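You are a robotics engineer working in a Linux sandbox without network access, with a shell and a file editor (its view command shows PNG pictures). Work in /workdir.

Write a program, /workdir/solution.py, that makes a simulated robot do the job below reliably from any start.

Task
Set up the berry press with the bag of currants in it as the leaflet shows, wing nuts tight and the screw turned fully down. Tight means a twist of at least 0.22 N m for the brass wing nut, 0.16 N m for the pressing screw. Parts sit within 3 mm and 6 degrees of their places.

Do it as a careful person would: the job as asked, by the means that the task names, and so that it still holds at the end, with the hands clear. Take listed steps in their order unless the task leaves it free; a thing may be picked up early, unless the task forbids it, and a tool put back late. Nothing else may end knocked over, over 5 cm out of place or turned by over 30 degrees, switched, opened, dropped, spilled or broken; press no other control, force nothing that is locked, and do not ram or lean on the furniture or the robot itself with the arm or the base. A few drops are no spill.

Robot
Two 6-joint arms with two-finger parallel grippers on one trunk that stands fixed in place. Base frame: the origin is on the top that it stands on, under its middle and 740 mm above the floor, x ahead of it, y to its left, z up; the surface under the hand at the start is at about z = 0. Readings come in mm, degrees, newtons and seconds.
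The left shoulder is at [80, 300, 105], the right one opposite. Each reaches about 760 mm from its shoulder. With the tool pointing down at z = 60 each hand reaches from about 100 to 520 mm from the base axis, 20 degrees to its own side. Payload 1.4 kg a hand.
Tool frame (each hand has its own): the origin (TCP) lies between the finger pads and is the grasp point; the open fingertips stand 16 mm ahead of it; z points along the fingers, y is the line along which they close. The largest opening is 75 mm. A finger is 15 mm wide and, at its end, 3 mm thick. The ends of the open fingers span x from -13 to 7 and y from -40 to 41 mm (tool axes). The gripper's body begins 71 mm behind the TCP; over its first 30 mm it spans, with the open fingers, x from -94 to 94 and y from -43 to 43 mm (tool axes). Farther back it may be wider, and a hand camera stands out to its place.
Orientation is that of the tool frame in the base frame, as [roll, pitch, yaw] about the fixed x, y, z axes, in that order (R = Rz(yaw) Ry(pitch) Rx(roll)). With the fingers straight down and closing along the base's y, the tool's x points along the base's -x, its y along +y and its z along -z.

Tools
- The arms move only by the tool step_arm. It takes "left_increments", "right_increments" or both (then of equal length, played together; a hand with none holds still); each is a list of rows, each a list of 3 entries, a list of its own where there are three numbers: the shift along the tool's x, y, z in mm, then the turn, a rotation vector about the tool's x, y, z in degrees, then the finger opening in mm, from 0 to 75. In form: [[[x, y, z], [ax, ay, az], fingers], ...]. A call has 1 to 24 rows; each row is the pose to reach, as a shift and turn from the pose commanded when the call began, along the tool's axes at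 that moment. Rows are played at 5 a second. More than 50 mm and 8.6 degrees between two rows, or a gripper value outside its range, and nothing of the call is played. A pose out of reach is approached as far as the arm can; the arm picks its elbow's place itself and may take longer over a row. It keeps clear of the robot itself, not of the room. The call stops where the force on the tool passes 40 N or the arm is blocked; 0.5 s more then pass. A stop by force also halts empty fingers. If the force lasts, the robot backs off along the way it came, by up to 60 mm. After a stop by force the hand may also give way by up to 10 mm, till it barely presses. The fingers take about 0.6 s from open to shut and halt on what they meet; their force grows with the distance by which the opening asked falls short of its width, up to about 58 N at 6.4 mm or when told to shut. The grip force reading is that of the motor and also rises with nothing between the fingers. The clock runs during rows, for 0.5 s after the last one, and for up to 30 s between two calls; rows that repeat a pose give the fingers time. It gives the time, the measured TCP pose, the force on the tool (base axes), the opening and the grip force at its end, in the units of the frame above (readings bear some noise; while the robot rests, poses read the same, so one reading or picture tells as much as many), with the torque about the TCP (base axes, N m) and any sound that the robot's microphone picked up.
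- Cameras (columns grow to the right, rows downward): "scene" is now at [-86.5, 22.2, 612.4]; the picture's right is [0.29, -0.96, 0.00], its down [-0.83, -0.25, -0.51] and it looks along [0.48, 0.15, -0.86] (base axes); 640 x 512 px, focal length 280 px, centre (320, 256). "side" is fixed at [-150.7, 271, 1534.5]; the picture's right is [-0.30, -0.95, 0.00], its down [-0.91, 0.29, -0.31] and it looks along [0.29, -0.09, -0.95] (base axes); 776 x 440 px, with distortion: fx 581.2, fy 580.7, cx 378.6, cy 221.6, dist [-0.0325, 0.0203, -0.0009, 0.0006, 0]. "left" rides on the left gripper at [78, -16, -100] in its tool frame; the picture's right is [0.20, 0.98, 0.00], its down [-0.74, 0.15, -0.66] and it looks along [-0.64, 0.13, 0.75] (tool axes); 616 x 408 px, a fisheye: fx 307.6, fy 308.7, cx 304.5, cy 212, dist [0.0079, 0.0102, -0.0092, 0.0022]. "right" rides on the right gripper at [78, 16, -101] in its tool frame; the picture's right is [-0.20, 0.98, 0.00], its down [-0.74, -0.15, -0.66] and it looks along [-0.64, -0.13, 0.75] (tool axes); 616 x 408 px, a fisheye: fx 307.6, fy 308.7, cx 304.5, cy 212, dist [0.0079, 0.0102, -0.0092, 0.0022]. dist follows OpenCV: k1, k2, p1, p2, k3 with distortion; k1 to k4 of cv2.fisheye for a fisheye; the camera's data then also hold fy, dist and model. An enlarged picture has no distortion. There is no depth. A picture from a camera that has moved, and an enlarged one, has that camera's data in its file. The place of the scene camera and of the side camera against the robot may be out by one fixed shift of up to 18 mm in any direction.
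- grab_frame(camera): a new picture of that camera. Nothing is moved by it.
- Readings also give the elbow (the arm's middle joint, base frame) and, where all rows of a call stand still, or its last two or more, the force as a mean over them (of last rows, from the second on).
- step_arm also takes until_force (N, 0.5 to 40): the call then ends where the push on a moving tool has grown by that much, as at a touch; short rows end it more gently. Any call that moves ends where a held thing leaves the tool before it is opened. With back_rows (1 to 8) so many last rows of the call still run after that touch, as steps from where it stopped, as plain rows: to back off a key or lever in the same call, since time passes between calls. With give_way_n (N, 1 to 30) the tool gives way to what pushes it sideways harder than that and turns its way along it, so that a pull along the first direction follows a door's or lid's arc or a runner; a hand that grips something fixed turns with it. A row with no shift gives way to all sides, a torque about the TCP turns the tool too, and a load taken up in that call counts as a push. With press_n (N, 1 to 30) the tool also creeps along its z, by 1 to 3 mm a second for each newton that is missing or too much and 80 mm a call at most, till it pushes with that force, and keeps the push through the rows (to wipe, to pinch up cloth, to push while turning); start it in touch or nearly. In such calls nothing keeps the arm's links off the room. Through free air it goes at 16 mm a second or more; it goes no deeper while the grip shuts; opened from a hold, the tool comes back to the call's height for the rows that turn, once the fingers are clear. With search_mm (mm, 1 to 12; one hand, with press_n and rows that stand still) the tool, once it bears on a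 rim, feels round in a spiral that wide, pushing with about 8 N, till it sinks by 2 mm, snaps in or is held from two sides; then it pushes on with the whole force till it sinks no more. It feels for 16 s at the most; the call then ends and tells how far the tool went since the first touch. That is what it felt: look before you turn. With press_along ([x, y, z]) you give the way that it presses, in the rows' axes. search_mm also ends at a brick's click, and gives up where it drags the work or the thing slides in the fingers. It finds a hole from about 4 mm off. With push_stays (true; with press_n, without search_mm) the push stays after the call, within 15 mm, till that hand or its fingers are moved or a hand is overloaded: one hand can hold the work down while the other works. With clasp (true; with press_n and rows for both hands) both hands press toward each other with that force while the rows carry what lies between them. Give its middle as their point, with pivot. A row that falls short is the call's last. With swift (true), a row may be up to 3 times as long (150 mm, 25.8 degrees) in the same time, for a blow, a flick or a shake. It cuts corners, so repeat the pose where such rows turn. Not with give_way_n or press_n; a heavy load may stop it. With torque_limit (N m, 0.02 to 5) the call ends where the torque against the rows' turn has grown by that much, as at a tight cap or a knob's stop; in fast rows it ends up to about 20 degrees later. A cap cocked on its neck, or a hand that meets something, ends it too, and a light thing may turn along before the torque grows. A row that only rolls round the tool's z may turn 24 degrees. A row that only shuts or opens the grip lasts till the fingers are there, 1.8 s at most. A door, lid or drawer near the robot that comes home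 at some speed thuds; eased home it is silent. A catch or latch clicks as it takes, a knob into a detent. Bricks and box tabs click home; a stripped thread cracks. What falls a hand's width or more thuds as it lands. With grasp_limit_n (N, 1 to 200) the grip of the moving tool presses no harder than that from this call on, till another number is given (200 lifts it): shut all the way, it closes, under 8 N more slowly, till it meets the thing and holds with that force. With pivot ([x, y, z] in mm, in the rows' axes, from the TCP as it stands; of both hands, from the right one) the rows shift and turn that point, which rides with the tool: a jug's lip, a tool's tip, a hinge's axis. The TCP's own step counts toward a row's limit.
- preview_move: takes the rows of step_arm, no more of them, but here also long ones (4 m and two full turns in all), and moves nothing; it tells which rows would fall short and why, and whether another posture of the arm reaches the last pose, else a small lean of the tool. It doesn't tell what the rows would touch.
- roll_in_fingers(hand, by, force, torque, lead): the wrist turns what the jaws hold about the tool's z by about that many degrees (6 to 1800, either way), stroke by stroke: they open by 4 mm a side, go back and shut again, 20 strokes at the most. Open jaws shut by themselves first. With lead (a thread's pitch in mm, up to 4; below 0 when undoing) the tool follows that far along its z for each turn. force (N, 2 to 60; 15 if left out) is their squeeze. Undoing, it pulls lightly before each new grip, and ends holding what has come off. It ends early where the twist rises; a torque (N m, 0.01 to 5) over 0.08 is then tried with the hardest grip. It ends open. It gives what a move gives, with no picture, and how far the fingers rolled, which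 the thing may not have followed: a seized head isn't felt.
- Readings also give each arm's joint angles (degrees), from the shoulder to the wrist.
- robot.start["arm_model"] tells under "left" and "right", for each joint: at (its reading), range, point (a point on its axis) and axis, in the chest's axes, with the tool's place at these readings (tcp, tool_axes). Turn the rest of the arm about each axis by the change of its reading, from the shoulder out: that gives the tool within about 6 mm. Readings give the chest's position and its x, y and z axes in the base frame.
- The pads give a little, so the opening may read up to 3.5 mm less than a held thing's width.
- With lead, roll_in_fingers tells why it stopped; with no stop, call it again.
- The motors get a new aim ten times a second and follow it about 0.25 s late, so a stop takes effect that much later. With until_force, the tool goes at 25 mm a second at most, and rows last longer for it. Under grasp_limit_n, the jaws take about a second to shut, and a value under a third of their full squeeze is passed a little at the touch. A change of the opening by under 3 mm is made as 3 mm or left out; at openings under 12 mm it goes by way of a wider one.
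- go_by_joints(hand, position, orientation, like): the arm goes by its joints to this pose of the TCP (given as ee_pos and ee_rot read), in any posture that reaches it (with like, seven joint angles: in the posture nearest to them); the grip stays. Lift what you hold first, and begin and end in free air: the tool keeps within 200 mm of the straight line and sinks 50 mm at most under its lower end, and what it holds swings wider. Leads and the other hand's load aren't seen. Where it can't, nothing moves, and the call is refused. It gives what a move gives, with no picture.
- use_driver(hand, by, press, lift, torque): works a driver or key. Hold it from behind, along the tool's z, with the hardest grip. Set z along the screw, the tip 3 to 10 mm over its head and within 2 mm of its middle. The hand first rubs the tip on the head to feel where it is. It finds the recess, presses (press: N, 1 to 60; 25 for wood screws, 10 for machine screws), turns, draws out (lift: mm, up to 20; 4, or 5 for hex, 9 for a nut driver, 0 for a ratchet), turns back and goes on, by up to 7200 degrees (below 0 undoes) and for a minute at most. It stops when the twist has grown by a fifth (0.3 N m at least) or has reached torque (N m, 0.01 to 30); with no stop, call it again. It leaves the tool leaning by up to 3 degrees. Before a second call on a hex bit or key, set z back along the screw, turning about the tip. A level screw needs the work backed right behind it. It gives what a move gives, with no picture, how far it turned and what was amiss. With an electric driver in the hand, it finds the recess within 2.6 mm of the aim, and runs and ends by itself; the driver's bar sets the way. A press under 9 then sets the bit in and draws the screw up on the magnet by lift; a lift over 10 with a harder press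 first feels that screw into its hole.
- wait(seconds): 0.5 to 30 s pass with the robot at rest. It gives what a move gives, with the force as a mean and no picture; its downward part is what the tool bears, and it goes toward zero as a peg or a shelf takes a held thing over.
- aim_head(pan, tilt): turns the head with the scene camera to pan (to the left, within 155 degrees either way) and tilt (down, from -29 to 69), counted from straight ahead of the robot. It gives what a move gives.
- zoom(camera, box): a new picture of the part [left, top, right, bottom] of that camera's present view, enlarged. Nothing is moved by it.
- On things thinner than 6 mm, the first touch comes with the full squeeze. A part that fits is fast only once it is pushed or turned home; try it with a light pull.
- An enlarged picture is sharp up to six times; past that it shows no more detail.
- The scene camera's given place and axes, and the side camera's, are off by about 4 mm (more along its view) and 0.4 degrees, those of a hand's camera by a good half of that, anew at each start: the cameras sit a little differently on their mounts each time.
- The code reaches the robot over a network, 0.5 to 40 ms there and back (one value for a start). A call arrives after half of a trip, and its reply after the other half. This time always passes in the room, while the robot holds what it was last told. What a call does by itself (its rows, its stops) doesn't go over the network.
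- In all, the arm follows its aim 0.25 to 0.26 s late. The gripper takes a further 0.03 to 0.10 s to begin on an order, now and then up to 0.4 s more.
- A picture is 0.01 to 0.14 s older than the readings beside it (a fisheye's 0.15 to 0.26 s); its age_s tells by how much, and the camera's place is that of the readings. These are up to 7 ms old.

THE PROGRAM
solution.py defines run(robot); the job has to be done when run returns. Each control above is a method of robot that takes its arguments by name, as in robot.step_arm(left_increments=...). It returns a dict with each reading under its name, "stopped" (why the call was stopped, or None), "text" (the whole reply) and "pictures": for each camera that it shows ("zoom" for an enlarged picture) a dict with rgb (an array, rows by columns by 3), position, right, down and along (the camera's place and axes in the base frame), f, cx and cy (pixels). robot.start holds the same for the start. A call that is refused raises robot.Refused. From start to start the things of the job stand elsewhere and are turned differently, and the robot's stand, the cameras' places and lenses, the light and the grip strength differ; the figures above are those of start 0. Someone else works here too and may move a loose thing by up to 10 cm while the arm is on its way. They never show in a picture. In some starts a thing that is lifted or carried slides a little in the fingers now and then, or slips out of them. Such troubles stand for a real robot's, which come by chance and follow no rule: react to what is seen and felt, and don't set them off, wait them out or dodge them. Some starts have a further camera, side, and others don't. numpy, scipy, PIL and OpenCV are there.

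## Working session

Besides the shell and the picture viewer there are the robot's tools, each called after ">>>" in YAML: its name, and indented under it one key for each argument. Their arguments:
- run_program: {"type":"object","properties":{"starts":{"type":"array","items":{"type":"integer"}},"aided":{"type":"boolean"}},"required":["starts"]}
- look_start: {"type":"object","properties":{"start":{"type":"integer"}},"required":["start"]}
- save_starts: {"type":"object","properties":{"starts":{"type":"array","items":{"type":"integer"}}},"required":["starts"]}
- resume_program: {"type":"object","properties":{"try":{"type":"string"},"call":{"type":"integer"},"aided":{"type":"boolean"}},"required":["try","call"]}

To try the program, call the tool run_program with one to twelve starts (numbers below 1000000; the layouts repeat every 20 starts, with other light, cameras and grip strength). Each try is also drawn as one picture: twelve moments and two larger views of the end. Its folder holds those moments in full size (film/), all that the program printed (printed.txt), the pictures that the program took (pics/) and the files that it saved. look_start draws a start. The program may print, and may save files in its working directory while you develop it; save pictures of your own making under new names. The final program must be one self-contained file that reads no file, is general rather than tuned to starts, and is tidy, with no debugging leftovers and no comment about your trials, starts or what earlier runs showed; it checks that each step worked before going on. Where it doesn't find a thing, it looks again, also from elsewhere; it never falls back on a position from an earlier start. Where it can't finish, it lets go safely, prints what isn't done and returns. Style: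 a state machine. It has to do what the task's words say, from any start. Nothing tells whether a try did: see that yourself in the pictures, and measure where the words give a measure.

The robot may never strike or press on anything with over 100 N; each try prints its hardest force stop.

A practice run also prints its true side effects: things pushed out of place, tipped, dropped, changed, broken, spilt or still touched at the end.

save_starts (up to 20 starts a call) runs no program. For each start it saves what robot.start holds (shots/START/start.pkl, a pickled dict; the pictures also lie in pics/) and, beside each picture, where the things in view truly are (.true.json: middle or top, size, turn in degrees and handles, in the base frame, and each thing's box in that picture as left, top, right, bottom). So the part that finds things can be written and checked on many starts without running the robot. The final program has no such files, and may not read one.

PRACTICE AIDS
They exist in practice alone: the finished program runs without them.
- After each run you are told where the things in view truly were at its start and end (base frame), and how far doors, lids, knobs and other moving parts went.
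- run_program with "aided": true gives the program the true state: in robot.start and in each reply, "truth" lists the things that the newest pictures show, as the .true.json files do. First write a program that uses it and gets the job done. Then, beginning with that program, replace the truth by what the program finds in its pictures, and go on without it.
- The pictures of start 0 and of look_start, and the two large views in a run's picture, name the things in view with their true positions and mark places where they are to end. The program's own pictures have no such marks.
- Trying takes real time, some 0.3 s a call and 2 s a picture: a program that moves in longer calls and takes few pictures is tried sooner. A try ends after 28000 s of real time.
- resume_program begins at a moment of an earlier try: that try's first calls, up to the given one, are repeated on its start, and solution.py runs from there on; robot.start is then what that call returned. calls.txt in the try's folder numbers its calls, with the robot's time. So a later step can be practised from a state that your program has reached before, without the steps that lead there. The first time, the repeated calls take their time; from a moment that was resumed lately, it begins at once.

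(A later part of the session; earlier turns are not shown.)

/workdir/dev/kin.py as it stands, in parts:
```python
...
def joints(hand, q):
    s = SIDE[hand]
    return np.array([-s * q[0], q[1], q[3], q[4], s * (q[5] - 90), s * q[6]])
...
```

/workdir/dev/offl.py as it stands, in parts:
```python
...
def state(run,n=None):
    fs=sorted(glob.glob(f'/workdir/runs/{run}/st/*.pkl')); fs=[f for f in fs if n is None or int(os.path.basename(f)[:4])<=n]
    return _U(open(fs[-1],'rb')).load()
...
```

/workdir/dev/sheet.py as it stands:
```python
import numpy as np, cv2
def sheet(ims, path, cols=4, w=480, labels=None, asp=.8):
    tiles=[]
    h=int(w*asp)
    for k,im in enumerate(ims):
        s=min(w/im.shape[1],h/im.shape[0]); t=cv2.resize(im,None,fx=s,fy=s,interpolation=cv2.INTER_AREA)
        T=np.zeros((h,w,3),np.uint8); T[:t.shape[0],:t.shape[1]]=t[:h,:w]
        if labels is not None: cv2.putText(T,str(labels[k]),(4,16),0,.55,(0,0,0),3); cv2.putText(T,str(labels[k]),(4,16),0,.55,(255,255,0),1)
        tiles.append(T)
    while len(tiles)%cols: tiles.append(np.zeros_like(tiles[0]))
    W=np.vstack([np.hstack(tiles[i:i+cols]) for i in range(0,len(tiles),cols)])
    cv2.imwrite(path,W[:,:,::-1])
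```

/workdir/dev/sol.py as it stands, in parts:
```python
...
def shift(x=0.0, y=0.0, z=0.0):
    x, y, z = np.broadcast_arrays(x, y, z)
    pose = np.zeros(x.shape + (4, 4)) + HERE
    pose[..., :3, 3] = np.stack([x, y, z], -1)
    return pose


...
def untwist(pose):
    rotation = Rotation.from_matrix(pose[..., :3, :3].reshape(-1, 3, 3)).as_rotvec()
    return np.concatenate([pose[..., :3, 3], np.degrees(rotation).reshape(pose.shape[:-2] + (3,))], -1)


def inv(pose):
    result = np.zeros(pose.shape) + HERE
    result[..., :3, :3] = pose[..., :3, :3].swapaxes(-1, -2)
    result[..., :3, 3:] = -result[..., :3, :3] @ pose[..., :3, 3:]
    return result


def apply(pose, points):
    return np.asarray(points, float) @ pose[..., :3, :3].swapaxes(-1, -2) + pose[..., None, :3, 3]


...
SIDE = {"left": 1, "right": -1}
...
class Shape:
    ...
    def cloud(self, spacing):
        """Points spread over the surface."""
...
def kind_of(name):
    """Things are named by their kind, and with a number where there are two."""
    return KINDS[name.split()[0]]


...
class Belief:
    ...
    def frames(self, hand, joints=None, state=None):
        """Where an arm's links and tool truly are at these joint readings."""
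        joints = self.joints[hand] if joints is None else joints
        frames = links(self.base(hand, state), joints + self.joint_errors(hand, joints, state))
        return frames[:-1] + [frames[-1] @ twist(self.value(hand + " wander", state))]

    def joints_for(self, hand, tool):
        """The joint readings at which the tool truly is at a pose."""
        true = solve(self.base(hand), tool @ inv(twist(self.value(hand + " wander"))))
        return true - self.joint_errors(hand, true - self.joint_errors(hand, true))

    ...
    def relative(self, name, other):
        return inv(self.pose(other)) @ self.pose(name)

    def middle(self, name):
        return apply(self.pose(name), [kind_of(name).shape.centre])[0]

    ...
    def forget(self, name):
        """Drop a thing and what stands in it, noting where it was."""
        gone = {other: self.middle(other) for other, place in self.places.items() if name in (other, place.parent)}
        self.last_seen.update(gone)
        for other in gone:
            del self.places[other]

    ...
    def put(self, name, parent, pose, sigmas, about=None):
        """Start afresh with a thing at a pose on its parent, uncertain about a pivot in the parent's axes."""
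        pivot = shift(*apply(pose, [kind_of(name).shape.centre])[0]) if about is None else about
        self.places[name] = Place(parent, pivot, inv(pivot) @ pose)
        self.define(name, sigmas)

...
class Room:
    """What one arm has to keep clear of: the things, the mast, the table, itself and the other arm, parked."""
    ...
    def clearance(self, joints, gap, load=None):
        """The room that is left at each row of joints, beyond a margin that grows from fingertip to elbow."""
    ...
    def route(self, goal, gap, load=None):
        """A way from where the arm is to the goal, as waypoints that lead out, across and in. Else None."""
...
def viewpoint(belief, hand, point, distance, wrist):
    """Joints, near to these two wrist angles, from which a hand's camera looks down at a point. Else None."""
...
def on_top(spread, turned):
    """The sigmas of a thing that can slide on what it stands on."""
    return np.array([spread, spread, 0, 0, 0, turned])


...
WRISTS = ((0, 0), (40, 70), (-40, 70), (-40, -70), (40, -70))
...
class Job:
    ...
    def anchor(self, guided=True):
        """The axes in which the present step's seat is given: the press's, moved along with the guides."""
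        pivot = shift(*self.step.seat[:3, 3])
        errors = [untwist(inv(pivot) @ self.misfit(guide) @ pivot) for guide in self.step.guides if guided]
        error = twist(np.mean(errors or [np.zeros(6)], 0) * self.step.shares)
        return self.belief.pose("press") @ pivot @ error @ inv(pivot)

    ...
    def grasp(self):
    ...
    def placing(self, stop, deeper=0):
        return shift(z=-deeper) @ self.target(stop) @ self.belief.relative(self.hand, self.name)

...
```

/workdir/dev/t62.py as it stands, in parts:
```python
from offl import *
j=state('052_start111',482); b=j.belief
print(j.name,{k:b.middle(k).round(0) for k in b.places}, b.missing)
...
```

```bash
cd /workdir/dev; cat src/g_eyes.py; cat src/f_rig.py
```

```text
# ---------------------------------------------------------------------------------- seeing

GOOD_MATCH, FAIR_MATCH, SURE_MATCH, CONVINCING = 0.42, 0.5, 0.55, 0.68
LIKELY, LEAST_TINT = 0.3, 0.25
HEAD_PLAY, LUG_PLAY = 3, (1.2, 1.2, 1.8, 1.8)
LEANING = np.array([3, 3, 3, 6, 6, 6])
LEDGES = (0, 10, 40, 105, 127)
TILES = tuple((x, y) for y in range(600, -601, -300) for x in (190, 490))
SWEEP = ((450, 180), (480, 450), (330, 680), (100, 600), (250, 420), (150, 150))


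def model_noise(shape, pose):
    """The covariance of a body's twist that the flaws of its model leave, most along the line of sight."""
    sight = shape.centre - inv(pose)[:3, 3]
    noise = np.diag([0.2 ** 2] * 3 + [np.degrees(0.15 / shape.radius) ** 2] * 3)
    noise[:3, :3] += np.outer(sight, sight) * (0.15 / shape.radius) ** 2
    lever = np.eye(6)
    lever[:3, 3:] = np.radians(np.cross(np.eye(3), shape.centre))
    return lever @ noise @ lever.T


def on_top(spread, turned):
    """The sigmas of a thing that can slide on what it stands on."""
    return np.array([spread, spread, 0, 0, 0, turned])


@dataclass
class Guess:
    """Where a picture suggests that a thing lies: flat on the table, or leaning on something."""
    score: float
    pose: np.ndarray
    picture: Picture
    leaning: bool = False
    quality: float = 0


def best_of(guesses, count, possible, least=LIKELY):
    """So many of the guesses with the highest scores, among those whose poses are possible."""
    ranked = sorted((guess for guess in guesses if guess.score > least), key=lambda guess: -guess.score)
    return list(itertools.islice((guess for guess in ranked if possible(guess.pose)), count))


class Eyes:
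    """Finds and measures things in pictures, and tells the belief."""

    def __init__(self, rig):
        self.rig, self.belief = rig, rig.belief
        self.doubtful = set()

    def cover(self, picture, but=()):
        """A test for points, in the camera's axes, that the robot or a thing hides."""
        eye = inv(self.belief.eye(picture))
        bodies = [(kind_of(name).shape, eye @ self.belief.pose(name)) for name in self.belief.places if name not in but]
        bodies += [(gripper_shape(round(self.rig.gap[hand])), eye @ self.belief.pose(hand)) for hand in SIDE]
        bodies.append((MAST, eye))
        centres, radii = [], []
        for hand in SIDE:
            points, sizes = balls_at(hand, 0, self.belief.frames(hand))
            thick = sizes > (40 if hand == picture.camera else 14.5)
            centres.append(apply(eye, points[thick]))
            radii.append(sizes[thick])
        return lambda points: hidden(points, bodies) | behind_balls(points, np.vstack(centres), np.concatenate(radii))

    def match(self, picture, name):
        """The best fit of a thing near where it is expected, with what the filter needs to use it."""
        pose, slopes = self.belief.linearise(
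            lambda state: inv(self.belief.eye(picture, state)) @ self.belief.pose(name, state))
        shape = kind_of(name).shape
        noise = model_noise(shape, pose)
        covariance = slopes @ self.belief.covariance @ slopes.T + noise
        found = Fit(picture, shape, pose, covariance, self.cover(picture, [name])).best()
        if found and name == "disc" and self.only_rim(self.belief.eye(picture) @ found.pose):
            found = None
        if found and not kind_of(name).period:
            found.information[5] = found.information[:, 5] = 0
        return found, pose, slopes, noise

    def only_rim(self, pose):
        """Whether a fit takes the basket's rim for the edge of the disc, which can't lie flat in the mouth."""
        if "press" not in self.belief.places or self.belief.places["disc"].parent in SIDE:
            return False
        pose = inv(self.belief.pose("press")) @ pose
        return abs(pose[2, 3] - TRAY_FLOOR - HALF_HEIGHT) < 12 and norm(pose[:2, 3]) < 10 and tilt_of(pose) < 6

    def tints(self, picture, name, pose=None):
        """How much a thing shows of each of its colours, the most telling first; NaN if too little of it is in view."""
        kind = kind_of(name)
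        pose = inv(self.belief.eye(picture)) @ self.belief.pose(name) if pose is None else pose
        surface = kind.shape.cloud(kind.shape.radius / 16)
        points, colours = apply(pose, surface), kind.colours(surface)
        pixels = picture.project(points)
        seen = picture.shows(pixels) & ~self.cover(picture, [name])(points) & ~hidden(points, [(kind.shape, pose)])
        columns, rows = pixels[seen].round().astype(int).T
        shares = [picture.colours[colour, rows, columns][colours[seen] == colour] for colour in np.unique(colours)]
        return [share.mean() for share in shares if len(share) >= 12] or [np.nan] if kind.colour else [1]

    def credit(self, picture, name, found):
        """How well a fit bears a thing out: by its edges, by how much of it is in view, and by its colours."""
        tints = self.tints(picture, name, found.pose) if found else [0]
        if tints[0] > LEAST_TINT:
            flaws = 0.6 * max(0.6 - found.in_view, 0) + 0.06 * (tints[-1] < LEAST_TINT)
            return found.quality / kind_of(name).clarity - flaws
        return 0

    def absorb(self, found, pose, slopes, noise):
        noise = noise + np.linalg.inv(found.information + 1e-4 * np.eye(6))
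        self.belief.observe(slopes, untwist(inv(pose) @ found.pose), noise)

    def measure(self, picture, name, doubt=None, least=GOOD_MATCH):
        """Refine a thing's place from a picture. With doubt, it may have moved that much. Says if it was seen."""
        before = self.belief.covariance.copy()
        if doubt is not None:
            self.belief.loosen(name, doubt)
        match = self.match(picture, name)
        if match[0] is None or match[0].quality < least * kind_of(name).clarity:
            self.belief.covariance = before
            return False
        self.absorb(*match)
        return True

    def lugs_round(self, name):
        """For a pin that is down in the basket's lugs, each half and the point of its lugs."""
        poses = {half: self.belief.relative(name, half) for half in self.belief.places if half.startswith("half")}
        return {half: (0, np.copysign(LUG_SPACING, pose[1, 3])) for half, pose in poses.items()
                if name.startswith("pin") and tilt_of(pose) < 15
                and (abs(abs(pose[:3, 3]) - (0, LUG_SPACING, TOP_LUG - PIN_SHAFT)) < (8, 8, 14)).all()}

    def follow(self, picture, name, doubt, most):
        """Measure a thing that has moved little, as a rule, but may have moved more.

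        Of a pin in its lugs little more than the head is in view, so the lugs help to tell where it stands.
        """
        if lugs := self.lugs_round(name):
            self.belief.loosen(name, np.divide(most, 3))
            for half, point in lugs.items():
                self.belief.tie(name, half, point, LUG_PLAY)
            return self.measure(picture, name)
        clarity = kind_of(name).clarity
        before, matches = self.belief.covariance.copy(), []
        for sigmas, handicap, in_view in ((np.zeros(6) if doubt is None else doubt, 0, 0), (most, 0.06, 0.15)):
            self.belief.loosen(name, sigmas)
            match = self.match(picture, name)
            quality = match[0].quality - handicap if match[0] and match[0].in_view > in_view else 0
            matches.append((quality, sigmas, match))
            self.belief.covariance = before.copy()
            if quality > 0.62 * clarity:
                break
        quality, sigmas, match = max(matches, key=lambda entry: entry[0])
        if quality < GOOD_MATCH * clarity:
            return False
        self.belief.loosen(name, sigmas)
        self.absorb(*match)
        return True

    def mistaken(self, picture, name, fallen=False):
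        """Turn a thing to that one of its likenesses which the picture bears out best. Says if it was wrong."""
        kind, place, before = kind_of(name), self.belief.places[name], self.belief.covariance.copy()
        remainder, turns = place.remainder, list(turn(Z, kind.likenesses))
        if fallen and kind is KINDS["half"]:
            turns.append(shift(z=HALF_HEIGHT) @ turn(X, 180))
        self.belief.loosen(name, on_top(1.5, 6))

        def quality(other):
            place.remainder = remainder @ other
            found = self.match(picture, name)[0]
            return found.quality - 0.02 * (other is not HERE) if found else 0

        best = max([HERE, *turns], key=quality) if turns else HERE
        place.remainder = remainder @ best
        if best is HERE:
            self.belief.covariance = before
        else:
            self.measure(picture, name)
        return best is not HERE

    def glance(self, name, doubt=None):
        """Measure a thing in a close-up of the scene camera."""
        picture = self.rig.close_up(self.belief.middle(name), kind_of(name).shape.radius + 25)
        return self.measure(picture, name, doubt)

    def top_view(self, picture, centre, reach, margin=180, but=()):
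        return TopView(picture, self.belief.eye(picture), self.cover(picture, but), centre, reach, margin)

    def suppose(self, name, guess):
        """Put a thing where it is guessed to be, and fit it to the picture."""
        self.belief.put(name, "table", guess.pose, LEANING if guess.leaning else on_top(5, 5))
        sight = self.belief.middle(name) - self.belief.eye(guess.picture)[:3, 3]
        self.belief.loosen_along(name, 12 * guess.leaning * sight / norm(sight))
        return self.match(guess.picture, name)

    def sift(self, name, guesses):
        """Those guesses that their pictures bear out."""
        for guess in guesses:
            guess.quality = self.credit(guess.picture, name, self.suppose(name, guess)[0]) - 0.04 * guess.leaning
            del self.belief.places[name]
        return [guess for guess in guesses if guess.quality >= SURE_MATCH]

    def adopt(self, name, guesses):
        """Place a thing by the best of the guesses. Says if there is any."""
        if not guesses:
            return False
        guess = max(guesses, key=lambda guess: guess.score + guess.quality)
        match, picture = self.suppose(name, guess), guess.picture
        self.belief.loosen(name, on_top(40, 20))
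        self.absorb(*match)
        self.mistaken(picture, name)
        self.belief.loosen(name, on_top(HEAD_PLAY, 1) * (picture.camera == "scene"))
        if guess.quality < CONVINCING and name in PARTS:
            self.doubtful.add(name)
        if name == "holder":
            self.look_into_holder(picture if picture.camera != "scene" else
                                  self.rig.close_up(self.belief.middle(name) + (0, 0, 20), 100))
        return True

    def identify(self, name, views):
        """Find a missing thing that lies in its usual way on the table."""
        kind, others = kind_of(name), Surroundings(self.belief, name)
        guesses = [Guess(score, pose, view.picture) for view in views
                   for score, pose in view.search(kind, kind.lying(kind.rests[0]))]
        if self.adopt(name, self.sift(name, best_of(guesses, 5, others.admit))):
            for view in views:
                body = (kind.shape, inv(self.belief.eye(view.picture)) @ self.belief.pose(name))
                view.hide(lambda points: hidden(points, [body]))

    def discover(self, name, picture, point):
        """Look round a point for a missing thing, however it lies and whatever it lies on. Says if it was found."""
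        kind, others = kind_of(name), Surroundings(self.belief, name)
        unlike = [other for other in self.belief.places if other == "press" or not kind.looks_like(kind_of(other))]
        view = self.top_view(picture, point, 180, but=unlike if kind.colour else ())

        def stable(pose):
            return others.support(pose, 14)

        guesses = [Guess(score, pose, picture, level > 0) for rest, level in itertools.product(kind.rests, LEDGES)
                   for score, pose in view.search(kind, kind.lying(rest, level))]
        guesses = best_of(guesses, 20, stable, 0.6 * LIKELY)
        likely = best_of(guesses, 6, stable)
        good = self.sift(name, likely + [replace(guess, leaning=True) for guess in likely if not guess.leaning])
        if name != "holder" and all(guess.quality < CONVINCING for guess in good):
            spots = []
            for guess in guesses:
                spot = apply(guess.pose, [kind.shape.centre])[0]
                apart = all(norm(view.seen_at(spot, 0) - view.seen_at(other, 0)) > 40 for other, _ in spots)
                if apart and len(spots) < 2:
                    spots.append((spot, kind.bottom(guess.pose)))
            leaning = [Guess(*view.search_cell(kind, kind.lying(attitude, level), spot, 24)[0], picture, True)
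                       for spot, level in spots for attitude in kind.attitudes]
            good += self.sift(name, best_of(leaning, 8, stable))
        return self.adopt(name, good)

    def identify_missing(self, views):
        for name in THINGS:
            if name in self.belief.missing and ("holder" in self.belief.places or not name.startswith("pin")):
                self.identify(name, views)

    def take_stock(self, picture, point):
        """Measure the loose things round a point, forget those that have plainly gone, and look into the holder."""
        for name in THINGS[1:]:
            place = self.belief.places.get(name)
            if place and place.parent == "table" and norm(self.belief.middle(name) - point) < 250:
                seen = self.measure(picture, name, on_top(2, 2), SURE_MATCH)
                if not seen and self.tints(picture, name)[0] < LEAST_TINT / 2:
                    self.belief.forget(name)
                elif name == "holder":
                    self.look_into_holder(picture)

    def choose(self, picture, name, parent, poses, sigmas, least=SURE_MATCH):
        """Place a thing at that one of the poses on its parent which the picture bears out best. Says if any is."""
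        def quality(pose):
            self.belief.put(name, parent, pose, sigmas)
            found = self.match(picture, name)[0]
            return found.quality if found else 0

        self.belief.put(name, parent, max(poses, key=quality) if len(poses) > 1 else poses[0], sigmas)
        if not self.measure(picture, name, least=least) or self.tints(picture, name)[0] < LEAST_TINT:
            del self.belief.places[name]
        return name in self.belief.places

    def look_into_holder(self, picture):
        """Find the pins in their holes, all the way down or not, and the screw if it stands in its own."""
        if not self.measure(picture, "holder", on_top(1, 1)):
            return
        pins = [name for name in self.belief.missing if name.startswith("pin")]
        taken = [self.belief.relative(name, "holder") for name in self.belief.places if name.startswith("pin")]
        for hole in PIN_HOLES:
            if pins and all(norm(pose[:2, 3] - hole[:2, 3]) > 10 for pose in taken):
                jammed = hole @ shift(z=np.arange(0, 36, 7))
                if (self.choose(picture, pins[0], "holder", [hole], (0.6, 0.6, 0.3, 1.5, 1.5, 0))
                        or self.choose(picture, pins[0], "holder", jammed, (1.2, 1.2, 2.5, 3, 3, 0), GOOD_MATCH)):
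                    pins.pop(0)
        if "screw" in self.belief.missing:
            poses = SCREW_HOLE @ turn(Z, np.arange(0, 180, 30))
            self.choose(picture, "screw", "holder", poses, (0.7, 0.7, 0.3, 1.5, 1.5, 12), 0.65)

    def survey(self):
        """Set the scene camera right by the arms' feet, then find the things on the table."""
        for hand in SIDE:
            self.belief.put("foot " + hand, "table", shift(*shoulder(hand)[:2, 3]), np.zeros(6))
            self.glance("foot " + hand)
        views = [self.top_view(self.rig.close_up((700, y, 60), 420), (800, y), 300, 500) for y in (-300, 300)]
        for name in ("leaflet", "basin"):
            if name not in self.belief.places:
                self.identify(name, views)
        self.identify_missing([self.top_view(self.rig.close_up((*tile, 20), 230), tile, 150) for tile in TILES])


# ---------------------------------------------------------------------------------- the robot

ROW_SHIFT, ROW_TURN, ROWS_PER_CALL, ROWS_PER_SECOND = 48, 8.3, 24, 5


class Rig:
    """The robot's controls. It keeps each tool's commanded pose, its aim, and gives the readings to the belief."""

    def __init__(self, robot, belief):
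        self.robot, self.belief = robot, belief
        self.reply, self.read, self.gap = None, {}, {}
        self.asked_gap = dict.fromkeys(SIDE, WIDE_OPEN)
        self.take(robot.start)
        self.aim = dict(self.read)
        self.view = Picture("scene", robot.start["pictures"]["scene"])

    def take(self, reply):
        self.reply = reply
        for hand in SIDE:
            pose = shift(*reply[hand + "_ee_pos"])
            pose[:3, :3] = Rotation.from_euler("xyz", reply[hand + "_ee_rot"], degrees=True).as_matrix()
            self.read[hand], self.gap[hand] = pose, reply[hand + "_finger_gap"]
            joints = solve(shoulder(hand), pose)
            if np.isfinite(joints).all():
                self.belief.moved(hand, joints)
        return reply

    def force(self, hand):
        return np.array(self.reply[hand + "_ft_force"])

    def play(self, hand, ends, limits=(ROW_SHIFT, ROW_TURN), **options):
        """Command tool poses, given as the readings would give them. Returns why it stopped, or None."""
        if not np.isfinite(ends).all():
            raise Trouble("a pose is out of reach")
        poses = [self.aim[hand]]
        for end in ends:
            step = untwist(inv(poses[-1]) @ end)
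            count = int((norm(step.reshape(2, 3)) / limits).max()) + 1
            poses += list(poses[-1] @ twist(np.linspace(0, 1, count + 1)[1:, None] * step))
        for first in range(1, len(poses), ROWS_PER_CALL):
            some = np.array(poses[first:first + ROWS_PER_CALL])
            steps = untwist(inv(self.aim[hand]) @ some).tolist()
            rows = [[step[:3], step[3:], float(self.asked_gap[hand])] for step in steps]
            self.take(self.robot.step_arm(**{hand + "_increments": rows}, **options))
            lost = self.reply["stopped"] or "out of reach" in self.reply["text"]
            self.aim[hand] = self.read[hand] if lost else some[-1]
            if self.reply["stopped"]:
                return self.reply["stopped"]
        return None

    def travel(self, hand, waypoints, strides):
        """Move through free air along straight lines in joint space, by so many mm a row."""
        self.aim[hand], poses = self.read[hand], []
        for (start, end), stride in zip(itertools.pairwise([self.belief.joints[hand], *waypoints]), strides):
            fine = links(shoulder(hand), np.linspace(start, end, 60))[-1]
            moves = untwist(inv(fine[:-1]) @ fine[1:])
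            sizes = np.maximum(norm(moves[:, :3]) / stride, norm(moves[:, 3:]) / min(ROW_TURN, stride / 3))
            rows = np.r_[0, np.cumsum(sizes + 1e-9)]
            shares = np.interp(np.linspace(0, rows[-1], int(1.05 * rows[-1]) + 2)[1:], rows, np.linspace(0, 1, 60))
            poses += list(links(shoulder(hand), start + shares[:, None] * (end - start))[-1])
        stopped = self.play(hand, poses + poses[-1:])
        if stopped:
            raise Trouble(f"the {hand} arm was stopped: {stopped}")
        self.settle(hand)

    def go(self, hand, joints, above_all=False):
        """Move to these joint readings by a way that is clear for the arm and for what it holds."""
        held = self.belief.held_by(hand)
        load = apply(self.belief.relative(held, hand), kind_of(held).shape.cloud(7)) if held else None
        gap = self.gap[hand] if held else self.asked_gap[hand]
        route = joint_room(joints) > 0 and Room(self.belief, hand, above_all=above_all).route(joints, gap, load)
        if not route:
            raise Trouble(f"there is no clear way for the {hand} arm")
        out, across, back = route
        strides = [13] * len(out) + [30 if held else ROW_SHIFT] * len(across) + [13] * len(back)
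        self.travel(hand, out + across + back, strides)

    def parked(self, hand):
        return norm(self.belief.joints[hand] - park_joints(hand)) < 10

    def park(self, hand):
        if not self.parked(hand):
            self.go(hand, park_joints(hand), True)

    def readings_for(self, hand, tools):
        return links(shoulder(hand), self.belief.joints_for(hand, tools))[-1]

    def offset(self, hand):
        """Where the tool truly is, less where it is read to be."""
        return self.belief.pose(hand)[:3, 3] - self.read[hand][:3, 3]

    def settle(self, hand, trust=0.45):
        """In free air, where the tool rests shows where its command aims, but for the scatter of friction."""
        error = untwist(inv(self.aim[hand]) @ self.read[hand])
        self.aim[hand] = self.aim[hand] @ twist(np.interp(norm(error[:3]), (1, 4), (trust, 0.85)) * error)

    def line(self, hand, ends, speed, **options):
        """Move the aim in straight lines to one pose or several. Returns why it stopped, or None."""
        return self.play(hand, np.reshape(ends, (-1, 4, 4)).repeat(2, 0), (speed / ROWS_PER_SECOND, 5), **options)

    def glide(self, hand, tool, speed=60, hop=0):
        """Bring the tool to a pose close by, through free air.

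        Coming down on it from a hop leaves the joints' friction as it is on the further way down.
        """
        stopped = self.line(hand, self.readings_for(hand, shift(z=[hop, 0] if hop else [0]) @ tool), speed)
        if stopped:
            raise Trouble(f"the {hand} arm was stopped: {stopped}")
        self.settle(hand, 0.85 if hop else 0.55)

    def nudge(self, hand, offset, speed=30, **options):
        """Shift the aim, whatever the tool touches. Returns why it stopped, or None."""
        return self.line(hand, shift(*offset) @ self.aim[hand], speed, **options)

    def feel(self, hand):
        """Bear down on the rim that the load stands on, and feel round for the hole."""
        self.relax(hand)
        self.play(hand, [self.aim[hand]] * 4, press_n=6, search_mm=3, press_along=(-self.aim[hand][2, :3]).tolist())
        self.aim[hand] = self.read[hand]

    def relax(self, hand):
        """Stop pushing: take the aim back to where the tool is."""
        if norm(self.aim[hand][:3, 3] - self.read[hand][:3, 3]) > 1.5:
            self.line(hand, self.read[hand], 30)

    def grip(self, hand, gap, rows=1, **options):
        self.asked_gap[hand] = gap
        self.play(hand, [self.aim[hand]] * rows, **options)
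        return self.gap[hand]

    def pause(self, seconds):
        self.take(self.robot.wait(seconds=seconds))

    def picture(self, camera):
        return Picture(camera, self.robot.grab_frame(camera=camera)["pictures"][camera])

    def close_up(self, point, radius):
        """An enlarged picture of the scene camera round a point. The head turns there if need be."""
        def frame():
            centre = apply(inv(self.belief.eye(self.view)), [point])[0]
            pixels = self.view.project(centre + radius * np.vstack([np.eye(3), -np.eye(3)]))
            return pixels.min(0), pixels.max(0)

        if not self.view.shows(np.array(frame()), 0).all():
            ray = np.array(point) - (0, 0, self.view.stated[2, 3])
            pan, tilt = np.degrees([np.arctan2(ray[1], ray[0] + 80), np.arctan2(-ray[2], norm(ray[:2]) + 80)])
            self.take(self.robot.aim_head(pan=float(pan), tilt=float(min(tilt, 66))))
            self.view = self.picture("scene")
        low, high = frame()
        size = self.view.size * np.clip(((high - low) / self.view.size).max(), 1 / 6, 1)
        corner = np.clip((low + high - size) / 2, 0, self.view.size - size)
        reply = self.robot.zoom(camera="scene", box=[*corner.tolist(), *(corner + size).tolist()])
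        return Picture("scene", reply["pictures"]["zoom"])
```

```bash
cd /workdir/dev; export OMP_NUM_THREADS=1; cat > t63.py <<'E'
from offl import *
j=state('052_start111',482); b=j.belief
b.forget('holder'); b.put('holder','table',shift(600,-700),on_top(1,1))
step=j.step
seats=j.anchor()@step.seats
offsets = j.anchor() @ np.array([stop.offset for stop in step.way]) @ inv(j.anchor())
t=time.time()
ys=range(-700,1,50)
print('     ',' '.join(f'{y:5d}' for y in ys))
for x in range(-50,300,50):
    row=[]
    for y in ys:
        if np.hypot(x-70,y+300)<70: row.append('  ###'); continue
        b.put(j.name,'table',shift(x,y),on_top(2,3))
        s=''
        for d,c in ((250,'m'),(190,'n'),(330,'f')):
            s+=c if any(viewpoint(b,h,b.middle(j.name),d,WRISTS[2]) is not None for h in SIDE) else '.'
        row.append(f'{s:>5}')
    print(f'{x:5d}',' '.join(row),flush=True)
print(time.time()-t)
E
python3 t63.py; W=170 ./lg 052_start107 116 156
```

```text
       -700  -650  -600  -550  -500  -450  -400  -350  -300  -250  -200  -150  -100   -50     0
  -50   mnf   mnf   mnf   mnf   mn.   .n.   .nf   ..f   m.f   mn.   mn.   .n.   mnf   mnf   m.f
    0   mnf   mnf   mnf   mnf   mn.   .n.   ..f   m.f   m.f   mnf   mnf   mn.   mn.   m.f   m.f
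   50   mnf   mnf   mnf   mnf   mn.   .nf   m.f   ###   ###   ###   mnf   mnf   mnf   mnf   mnf
  100   mnf   mnf   mnf   mnf   mn.   .nf   m.f   ###   ###   ###   mnf   mnf   mnf   mnf   mnf
  150   mnf   mnf   mnf   mnf   mnf   mnf   mnf   mnf   mnf   mnf   mnf   mnf   mnf   mnf   mnf
  200   mnf   mnf   mnf   mnf   mnf   mnf   mnf   mnf   mnf   mnf   mnf   mnf   mnf   mnf   mnf
  250   mnf   mnf   mnf   mnf   mnf   mnf   mnf   mnf   mnf   mnf   mnf   mnf   mnf   mnf   m.f
19.203769207000732
[116 182] >r 5r 3.1 0.9 19.2 | -0.0 -0.2 -0.2 g22 @ 161.3 -188.8 100.2 F -0.7 1.1 1.6 M -0.03 -0.01 -0.04 gap 22.1 0.1 
[117 182] see r half 1 OK q0.59 v0.84 inn 0.6 0.1 -0.1 0.0 0.0 -0.0 | at 166.0 -130.7 0.0
[118 183] >r 3r 0.0 0.0 0.0 g0 grasp_limit_n=60 @ 161.5 -188.9 99.7 F 0.5 0.6 0.7 M -0.07 0.00 0.00 gap 5.9 55.4 
[119 185] >r 4r -10.2 -0.3 -22.8 g0 @ 159.8 -188.8 123.2 F 0.5 -3.0 -3.4 M -0.02 0.04 0.04 gap 5.9 56.0 
[120 185] see r half 1 OK q0.62 v0.83 inn -1.3 0.4 0.6 0.1 0.1 0.4 | at 162.8 -130.3 23.6
[120 185] == carry | right half half 1 wall 254
[121 187] >r 18r -182.7 -110.4 -8.9 | 12.6 0.8 28.9 g0 @ 219.2 -180.9 212.0 F -1.1 -0.2 -3.4 M 0.01 -0.01 -0.07 gap 0.0 42.7 STOP 5 (right hand): the held thing left the 
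[121 187] !! Trouble the right arm was stopped: STOP 5 (right hand): the held thing left the tool; the commanded pose is now the measured one
[121 187] == recover | right half half 1 wall 257
[122 188] > wait r seconds=1 @ 219.3 -180.9 212.0 F -0.1 0.2 -0.5 M 0.01 0.05 0.00 gap 0.0 42.7 
[122 188] == hunt | right half half 1 wall 258
[122 188] == search | right half half 1 wall 258
[123 192] >r 16r 20.8 -68.9 14.3 | -15.0 -1.3 -117.2 g0 @ 199.5 -242.5 176.6 F 0.1 0.9 1.9 M -0.02 0.00 -0.04 gap 0.0 42.7 
[124 193] >r 1r 0.0 0.0 0.0 g75 @ 200.0 -242.7 176.8 F -1.3 -0.5 -2.8 M -0.01 -0.05 -0.01 gap 74.9 0.1 
[125 193] sift 0.40L q0.59 t90 190 -255 45 | 0.42L q0.57 t90 194 -251 35 | 0.43L q0.54 t90 188 -251 35 | 0.42L q0.54 t90 190 -259 45
[125 193] sift 0.51L q0.59 t90 184 -252 36 | 0.48L q0.59 t90 179 -253 38 | 0.45L q0.52 t90 184 -251 35 | 0.45L q0.48 t90 171 -250 42
[125 193] discover r half 1 249.7 -139.2 0.0 FOUND 184.8 -251.2 34.5 tilt 92 11s
[126 210] >r 24r 378.5 273.3 -211.0 | -63.7 -58.1 -152.5 g75 @ 5.8 -716.1 200.4 F 1.3 1.7 -1.6 M 0.04 0.02 0.05 gap 74.9 0.1 
[127 211] >r 6r 52.9 -214.4 24.2 | 16.9 -0.2 33.0 g75 @ -212.4 -689.9 177.7 F 4.2 3.8 -2.8 M 0.06 -0.06 -0.01 gap 74.9 0.1 
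[128 217] >l 24r 594.0 -384.9 -513.7 | 63.2 47.0 61.4 g75 @ 548.6 269.8 193.9 F -6.4 -1.2 -3.7 M -0.01 -0.07 -0.04 gap 74.9 0.1 
[129 220] >l 15r 566.8 -64.7 -40.9 | -10.5 49.2 31.0 g75 @ 196.5 -177.3 155.4 F -3.5 6.2 -3.2 M -0.07 -0.02 -0.02 gap 74.9 0.1 
[130 220] see l half 1 OK q0.68 v0.90 inn -0.1 1.0 1.0 0.5 -0.8 1.8 | at 182.1 -206.8 61.8
[130 220] tint half 1 0.64
[131 227] >l 24r -18.7 -17.4 0.7 | -20.8 -6.7 172.9 g75 @ 213.3 -193.1 154.7 F 2.1 -4.9 1.7 M 0.05 0.02 0.04 gap 74.9 0.0 
[132 227] see l half 1 OK q0.62 v0.92 inn -1.2 -1.6 0.9 0.3 0.5 1.6 | at 181.9 -207.0 62.4
[132 227] tint half 1 0.61
[132 227] == audit | right half half 1 wall 317
[133 230] >l 6r 83.2 52.8 -62.6 | -10.6 26.6 -16.6 g75 @ 308.2 -196.8 226.2 F -2.0 6.3 -3.1 M -0.04 0.01 -0.01 gap 74.9 0.1 
[134 230] see l half 2 OK q0.65 v0.75 inn 1.0 -1.5 -1.7 0.6 0.4 0.1 | press 0.8 -0.4 36.0 -0.2 0.0 90.1
[134 230] == plan | right half half 1 wall 321
[135 241] >l 24r 587.0 -569.3 -364.1 | -27.7 73.6 -129.8 g75 @ 367.5 693.9 199.3 F 2.7 2.0 0.3 M -0.02 0.05 0.05 gap 74.9 0.1 
[136 244] >l 15r 516.1 214.4 -190.0 | -44.1 15.4 -89.8 g75 @ -219.5 689.7 181.9 F -3.1 3.5 2.4 M -0.10 -0.01 0.03 gap 74.9 0.1 
[136 244] == approach | right half half 1 right lean 56 w6.4 cost 9.4 final False wall 342
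[137 248] >r 17r 468.8 153.4 -304.9 | -2.2 74.1 -31.3 g22 @ 227.3 -325.5 109.7 F 2.3 -1.8 -0.4 M -0.08 -0.03 0.10 gap 22.8 0.1 
[138 248] see r half 1 OK q0.59 v1.02 inn -4.7 -2.4 -1.5 -0.1 0.7 0.0 | at 178.6 -206.5 63.2
[138 248] == grasp | right half half 1 wall 349
[139 251] >r 4r 1.1 -2.5 20.0 | 0.2 1.3 0.1 g22 @ 226.1 -313.6 94.5 F -0.7 -0.8 1.8 M 0.01 0.06 0.06 gap 22.8 0.0 
[140 251] see r half 1 OK q0.59 v0.97 inn -0.2 -0.3 -0.0 -0.2 0.4 -0.0 | at 178.1 -206.7 63.2
[141 253] >r 5r -5.4 0.2 18.2 | 0.2 0.1 -0.4 g22 @ 227.4 -307.5 77.5 F -0.9 -0.5 1.3 M 0.00 0.04 0.01 gap 22.8 0.0 
[142 253] see r half 1 OK q0.59 v0.96 inn -0.7 0.9 -0.1 0.1 -0.1 0.2 | at 178.4 -206.7 63.3
[143 255] >r 3r 0.0 0.0 0.0 g0 grasp_limit_n=60 @ 228.0 -307.5 77.7 F 0.6 -2.0 -0.3 M 0.04 -0.09 -0.08 gap 5.9 56.0 
[144 256] >r 4r 15.0 0.3 -20.0 g0 @ 229.4 -310.8 97.7 F 0.9 -0.2 -3.2 M -0.10 -0.12 -0.03 gap 5.9 55.8 
[145 256] see r half 1 OK q0.61 v0.96 inn -1.1 -0.4 1.0 -0.1 -0.1 0.3 | at 179.5 -211.3 82.5
[145 256] == carry | right half half 1 wall 362
[146 262] >r 24r 250.6 140.7 158.2 | -10.6 -55.8 -102.1 g0 @ 304.5 -346.0 118.4 F 4.0 0.5 -0.6 M -0.04 -0.02 -0.03 gap 5.9 55.7 STOP 16 (right hand): the force on the too
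[146 262] !! Trouble the right arm was stopped: STOP 16 (right hand): the force on the tool passed its limit at 55 N (the readings are from after the stop); the commanded
[146 262] == recover | right half half 1 wall 372
[147 262] see r half 1 NO q0.18 v0.82 inn 0.6 2.9 -3.4 4.3 13.5 3.4 | at 222.3 -345.8 39.8
[148 262] see r half 1 NO q0.38 v0.65 inn -51.2 12.9 -29.4 8.5 44.4 -0.6 | at 222.5 -345.5 39.8
[149 264] >r 4r -4.4 -1.5 -14.3 g0 @ 310.9 -343.6 131.4 F -1.7 -0.7 -4.1 M 0.02 -0.16 -0.01 gap 5.9 56.0 
[149 264] == set_aside | right half half 1 wall 377
[149 264] == carry | right half half 1 wall 377
[150 272] >r 24r 120.4 248.8 -147.0 | -55.9 -24.8 -52.3 g0 @ 406.4 -58.3 226.6 F -1.5 -1.8 -0.8 M -0.09 0.03 0.00 gap 0.0 42.9 STOP 24 (right hand): the held thing left t
[150 272] !! Trouble the right arm was stopped: STOP 24 (right hand): the held thing left the tool; the commanded pose is now the measured one
[150 272] == recover | right half half 1 wall 387
[151 273] > wait r seconds=1 @ 406.4 -58.6 226.7 F 0.5 -0.4 -0.8 M -0.01 -0.04 0.03 gap 0.0 42.8 
[151 273] == hunt | right half half 1 wall 389
[151 273] == search | right half half 1 wall 389
[152 276] >r 11r 82.8 -76.8 -45.0 | 8.4 36.7 -11.7 g0 @ 364.4 -153.8 170.7 F 4.4 -1.0 5.7 M 0.01 0.14 0.02 gap 0.0 43.2 
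[153 277] >r 1r 0.0 0.0 -0.0 g75 @ 381.4 -183.3 178.9 F 8.5 -13.6 14.1 M 0.44 0.39 0.20 gap 72.9 0.1 
[154 277] sift 0.36L q0.49 t90 430 -89 35 | 0.36 q0.36 t90 430 -89 35 | 0.33 q0.36 t90 454 -81 35 | 0.33L q0.35 t90 454 -81 35
[154 277] sift 0.35L q0.53 t77 431 -86 44 | 0.37L q0.51 t90 433 -82 36 | 0.39L q0.39 t90 426 -89 35 | 0.35L q0.40 t90 426 -85 35
[154 277] discover r half 1 452.4 -75.7 0.0 NO 11s
[155 293] >r 24r 614.7 -299.3 -181.4 | 59.5 5.7 114.1 g75 @ -61.0 -720.9 141.3 F 0.6 5.1 -2.3 M 0.05 -0.04 -0.01 gap 74.6 0.0 
[156 294] >r 5r 22.1 -179.7 0.0 | 13.0 -1.0 18.6 g75 @ -233.4 -669.3 165.9 F -0.5 -0.2 0.5 M 0.05 0.00 -0.01 gap 74.6 0.2 
```

```bash
cd /workdir/dev; export OMP_NUM_THREADS=1; ls /workdir/runs/052_start107/ov | awk -F_ '$1>=143 && $1<=156'; ls /workdir/runs/052_start107/film; cat cr.py; cat > t64.py <<'E'
from offl import *
j=state('052_start107',145); b=j.belief; h=j.hand
print({k:b.middle(k).round(0) for k in b.places})
print(untwist(j.move.grasp.tool), j.move.seat)
goal=b.joints_for(h,j.placing(j.way[0]))
held=j.name
load = apply(b.relative(held, h), kind_of(held).shape.cloud(7))
R=Room(b,h); out,across,back=R.route(goal,5.9,load)
W=[b.joints[h]]+out+across+back
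print(len(out),len(across),len(back))
for a,c in zip(W,W[1:]):
    for s in np.linspace(0,1,9)[1:]:
        q=a+s*(c-a); T=b.frames(h,q)[-1]; L=apply(T,load)
        print(q.round(0),T[:3,3].round(0),'load',L.mean(0).round(0),L[:,2].min().round(0),R.clearance(q[None],5.9,load).round(0))
E
python3 t64.py
```

```text
0145_half1_ok.jpg
0147_half1_no.jpg
0148_half1_no.jpg
0154_half1_disc.jpg
00_0s.png
01_21s.png
02_75s.png
03_117s.png
04_210s.png
05_296s.png
06_466s.png
07_643s.png
08_799s.png
09_937s.png
10_1157s.png
11_1324s.png
import sys,glob,cv2
from sheet import sheet
fs=[];cols=3;w=460
for a in sys.argv[1:]:
    if a.startswith('c='): cols=int(a[2:]); continue
    if a.startswith('w='): w=int(a[2:]); continue
    run,n,*k=a.split(':')
    fs+=sorted(glob.glob(f'/workdir/runs/{run.replace("/","_start")}/ov/{int(n):04d}_{"".join(k)}*.jpg'))[:1]
sheet([cv2.imread(f)[:,:,::-1] for f in fs],'/workdir/m.png',min(cols,len(fs)),w,[f.split('/')[-3][-2:]+' '+f.split('/')[-1] for f in fs],asp=408/616)
{'foot left': array([ 60., 300.,  -0.]), 'foot right': array([  60., -300.,   -0.]), 'leaflet': array([ 687., -271.,  132.]), 'basin': array([683., 227.,  43.]), 'press': array([ 336., -248.,   89.]), 'holder': array([ 304., -641.,   20.]), 'pin 1': array([ 262., -663.,   47.]), 'pin 2': array([ 271., -608.,   47.]), 'half 2': array([ 351., -221.,   81.]), 'bag': array([479., 192.,  36.]), 'disc': array([ 199., -390.,   14.]), 'yoke': array([ 498., -669.,    9.]), 'nut 1': array([ 378., -463.,   11.]), 'nut 2': array([ 550., -372.,   11.]), 'grid': array([ 351., -248.,   37.]), 'screw': array([  97., -613.,   10.]), 'half 1': array([ 184., -256.,   56.])}
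[  0.69  57.33  97.13  13.07 123.45  -6.95] [[  0.87  -0.5    0.   346.71]
 [  0.5    0.87   0.    36.55]
 [  0.     0.     1.     0.  ]
 [  0.     0.     0.     1.  ]]
1 3 0
[-43.  -4. 129.  78.  29. -45.] [ 227. -312.   98.] load [ 185. -257.   52.] 22.0 [-22.]
[-44.  -5. 129.  78.  29. -45.] [ 226. -312.  102.] load [ 185. -256.   55.] 24.0 [-22.]
[-44.  -6. 129.  79.  30. -45.] [ 225. -311.  105.] load [ 185. -256.   57.] 26.0 [-21.]
[-45.  -7. 129.  79.  30. -44.] [ 224. -311.  108.] load [ 185. -255.   60.] 29.0 [-20.]
[-46.  -8. 130.  80.  31. -44.] [ 223. -310.  111.] load [ 185. -254.   62.] 31.0 [-19.]
[-46. -10. 130.  80.  31. -44.] [ 222. -310.  114.] load [ 185. -254.   64.] 33.0 [-18.]
[-47. -11. 130.  80.  32. -44.] [ 220. -309.  117.] load [ 185. -253.   67.] 35.0 [-17.]
[-47. -12. 130.  81.  32. -43.] [ 219. -309.  120.] load [ 185. -252.   69.] 37.0 [-16.]
[-47. -12. 130.  80.  32. -43.] [ 223. -312.  119.] load [ 190. -256.   66.] 35.0 [-16.]
[-48. -12. 130.  78.  33. -43.] [ 227. -315.  118.] load [ 195. -260.   64.] 32.0 [-14.]
[-48. -12. 130.  77.  33. -43.] [ 230. -319.  118.] load [ 201. -265.   62.] 30.0 [-11.]
[-48. -13. 130.  76.  33. -43.] [ 234. -322.  118.] load [ 206. -269.   60.] 27.0 [-8.]
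[-48. -13. 130.  74.  34. -42.] [ 237. -325.  118.] load [ 211. -273.   59.] 25.0 [-4.]
[-48. -13. 130.  73.  34. -42.] [ 241. -329.  118.] load [ 216. -278.   57.] 22.0 [-2.]
[-48. -13. 129.  72.  35. -42.] [ 245. -332.  118.] load [ 221. -282.   56.] 21.0 [-3.]
[-48. -14. 129.  70.  35. -42.] [ 248. -335.  119.] load [ 226. -287.   55.] 19.0 [-2.]
[-43. -13. 127.  68.  31. -42.] [ 257. -337.  115.] load [ 231. -297.   47.] 7.0 [-3.]
[-39. -12. 125.  66.  27. -42.] [ 268. -338.  112.] load [ 239. -307.   41.] -3.0 [-4.]
[-34. -11. 123.  63.  23. -41.] [ 280. -339.  111.] load [ 251. -317.   37.] -10.0 [-11.]
[-29. -11. 121.  61.  19. -41.] [ 295. -338.  112.] load [ 266. -326.   35.] -14.0 [-15.]
[-24. -10. 119.  58.  15. -41.] [ 311. -336.  115.] load [ 284. -332.   36.] -16.0 [-17.]
[-19.  -9. 117.  56.  11. -41.] [ 329. -331.  119.] load [ 304. -336.   40.] -15.0 [-16.]
[-14.  -8. 114.  53.   7. -41.] [ 347. -324.  125.] load [ 327. -337.   46.] -10.0 [-11.]
[-10.  -8. 112.  51.   3. -41.] [ 366. -314.  133.] load [ 350. -334.   54.] -3.0 [-8.]
[ -0.  -5. 111.  47.  -2. -40.] [ 387. -278.  129.] load [ 377. -308.   52.] -5.0 [-6.]
[  9.  -2. 109.  44.  -7. -39.] [ 403. -236.  126.] load [ 401. -273.   51.] -5.0 [-6.]
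[ 19.   1. 108.  40. -13. -38.] [ 413. -188.  124.] load [ 421. -230.   52.] -3.0 [-4.]
[ 28.   4. 106.  36. -18. -38.] [ 415. -135.  122.] load [ 433. -179.   54.] 0.0 [-3.]
[ 38.   7. 105.  33. -23. -37.] [407. -79. 122.] load [ 436. -124.   58.] 5.0 [-3.]
[ 47.   9. 103.  29. -28. -36.] [389. -22. 122.] load [428. -65.  62.] 11.0 [4.]
[ 57.  12. 102.  25. -33. -35.] [360.  35. 122.] load [408.  -5.  66.] 18.0 [17.]
[ 66.  15. 100.  21. -39. -34.] [319.  87. 122.] load [376.  53.  71.] 25.0 [24.]
```

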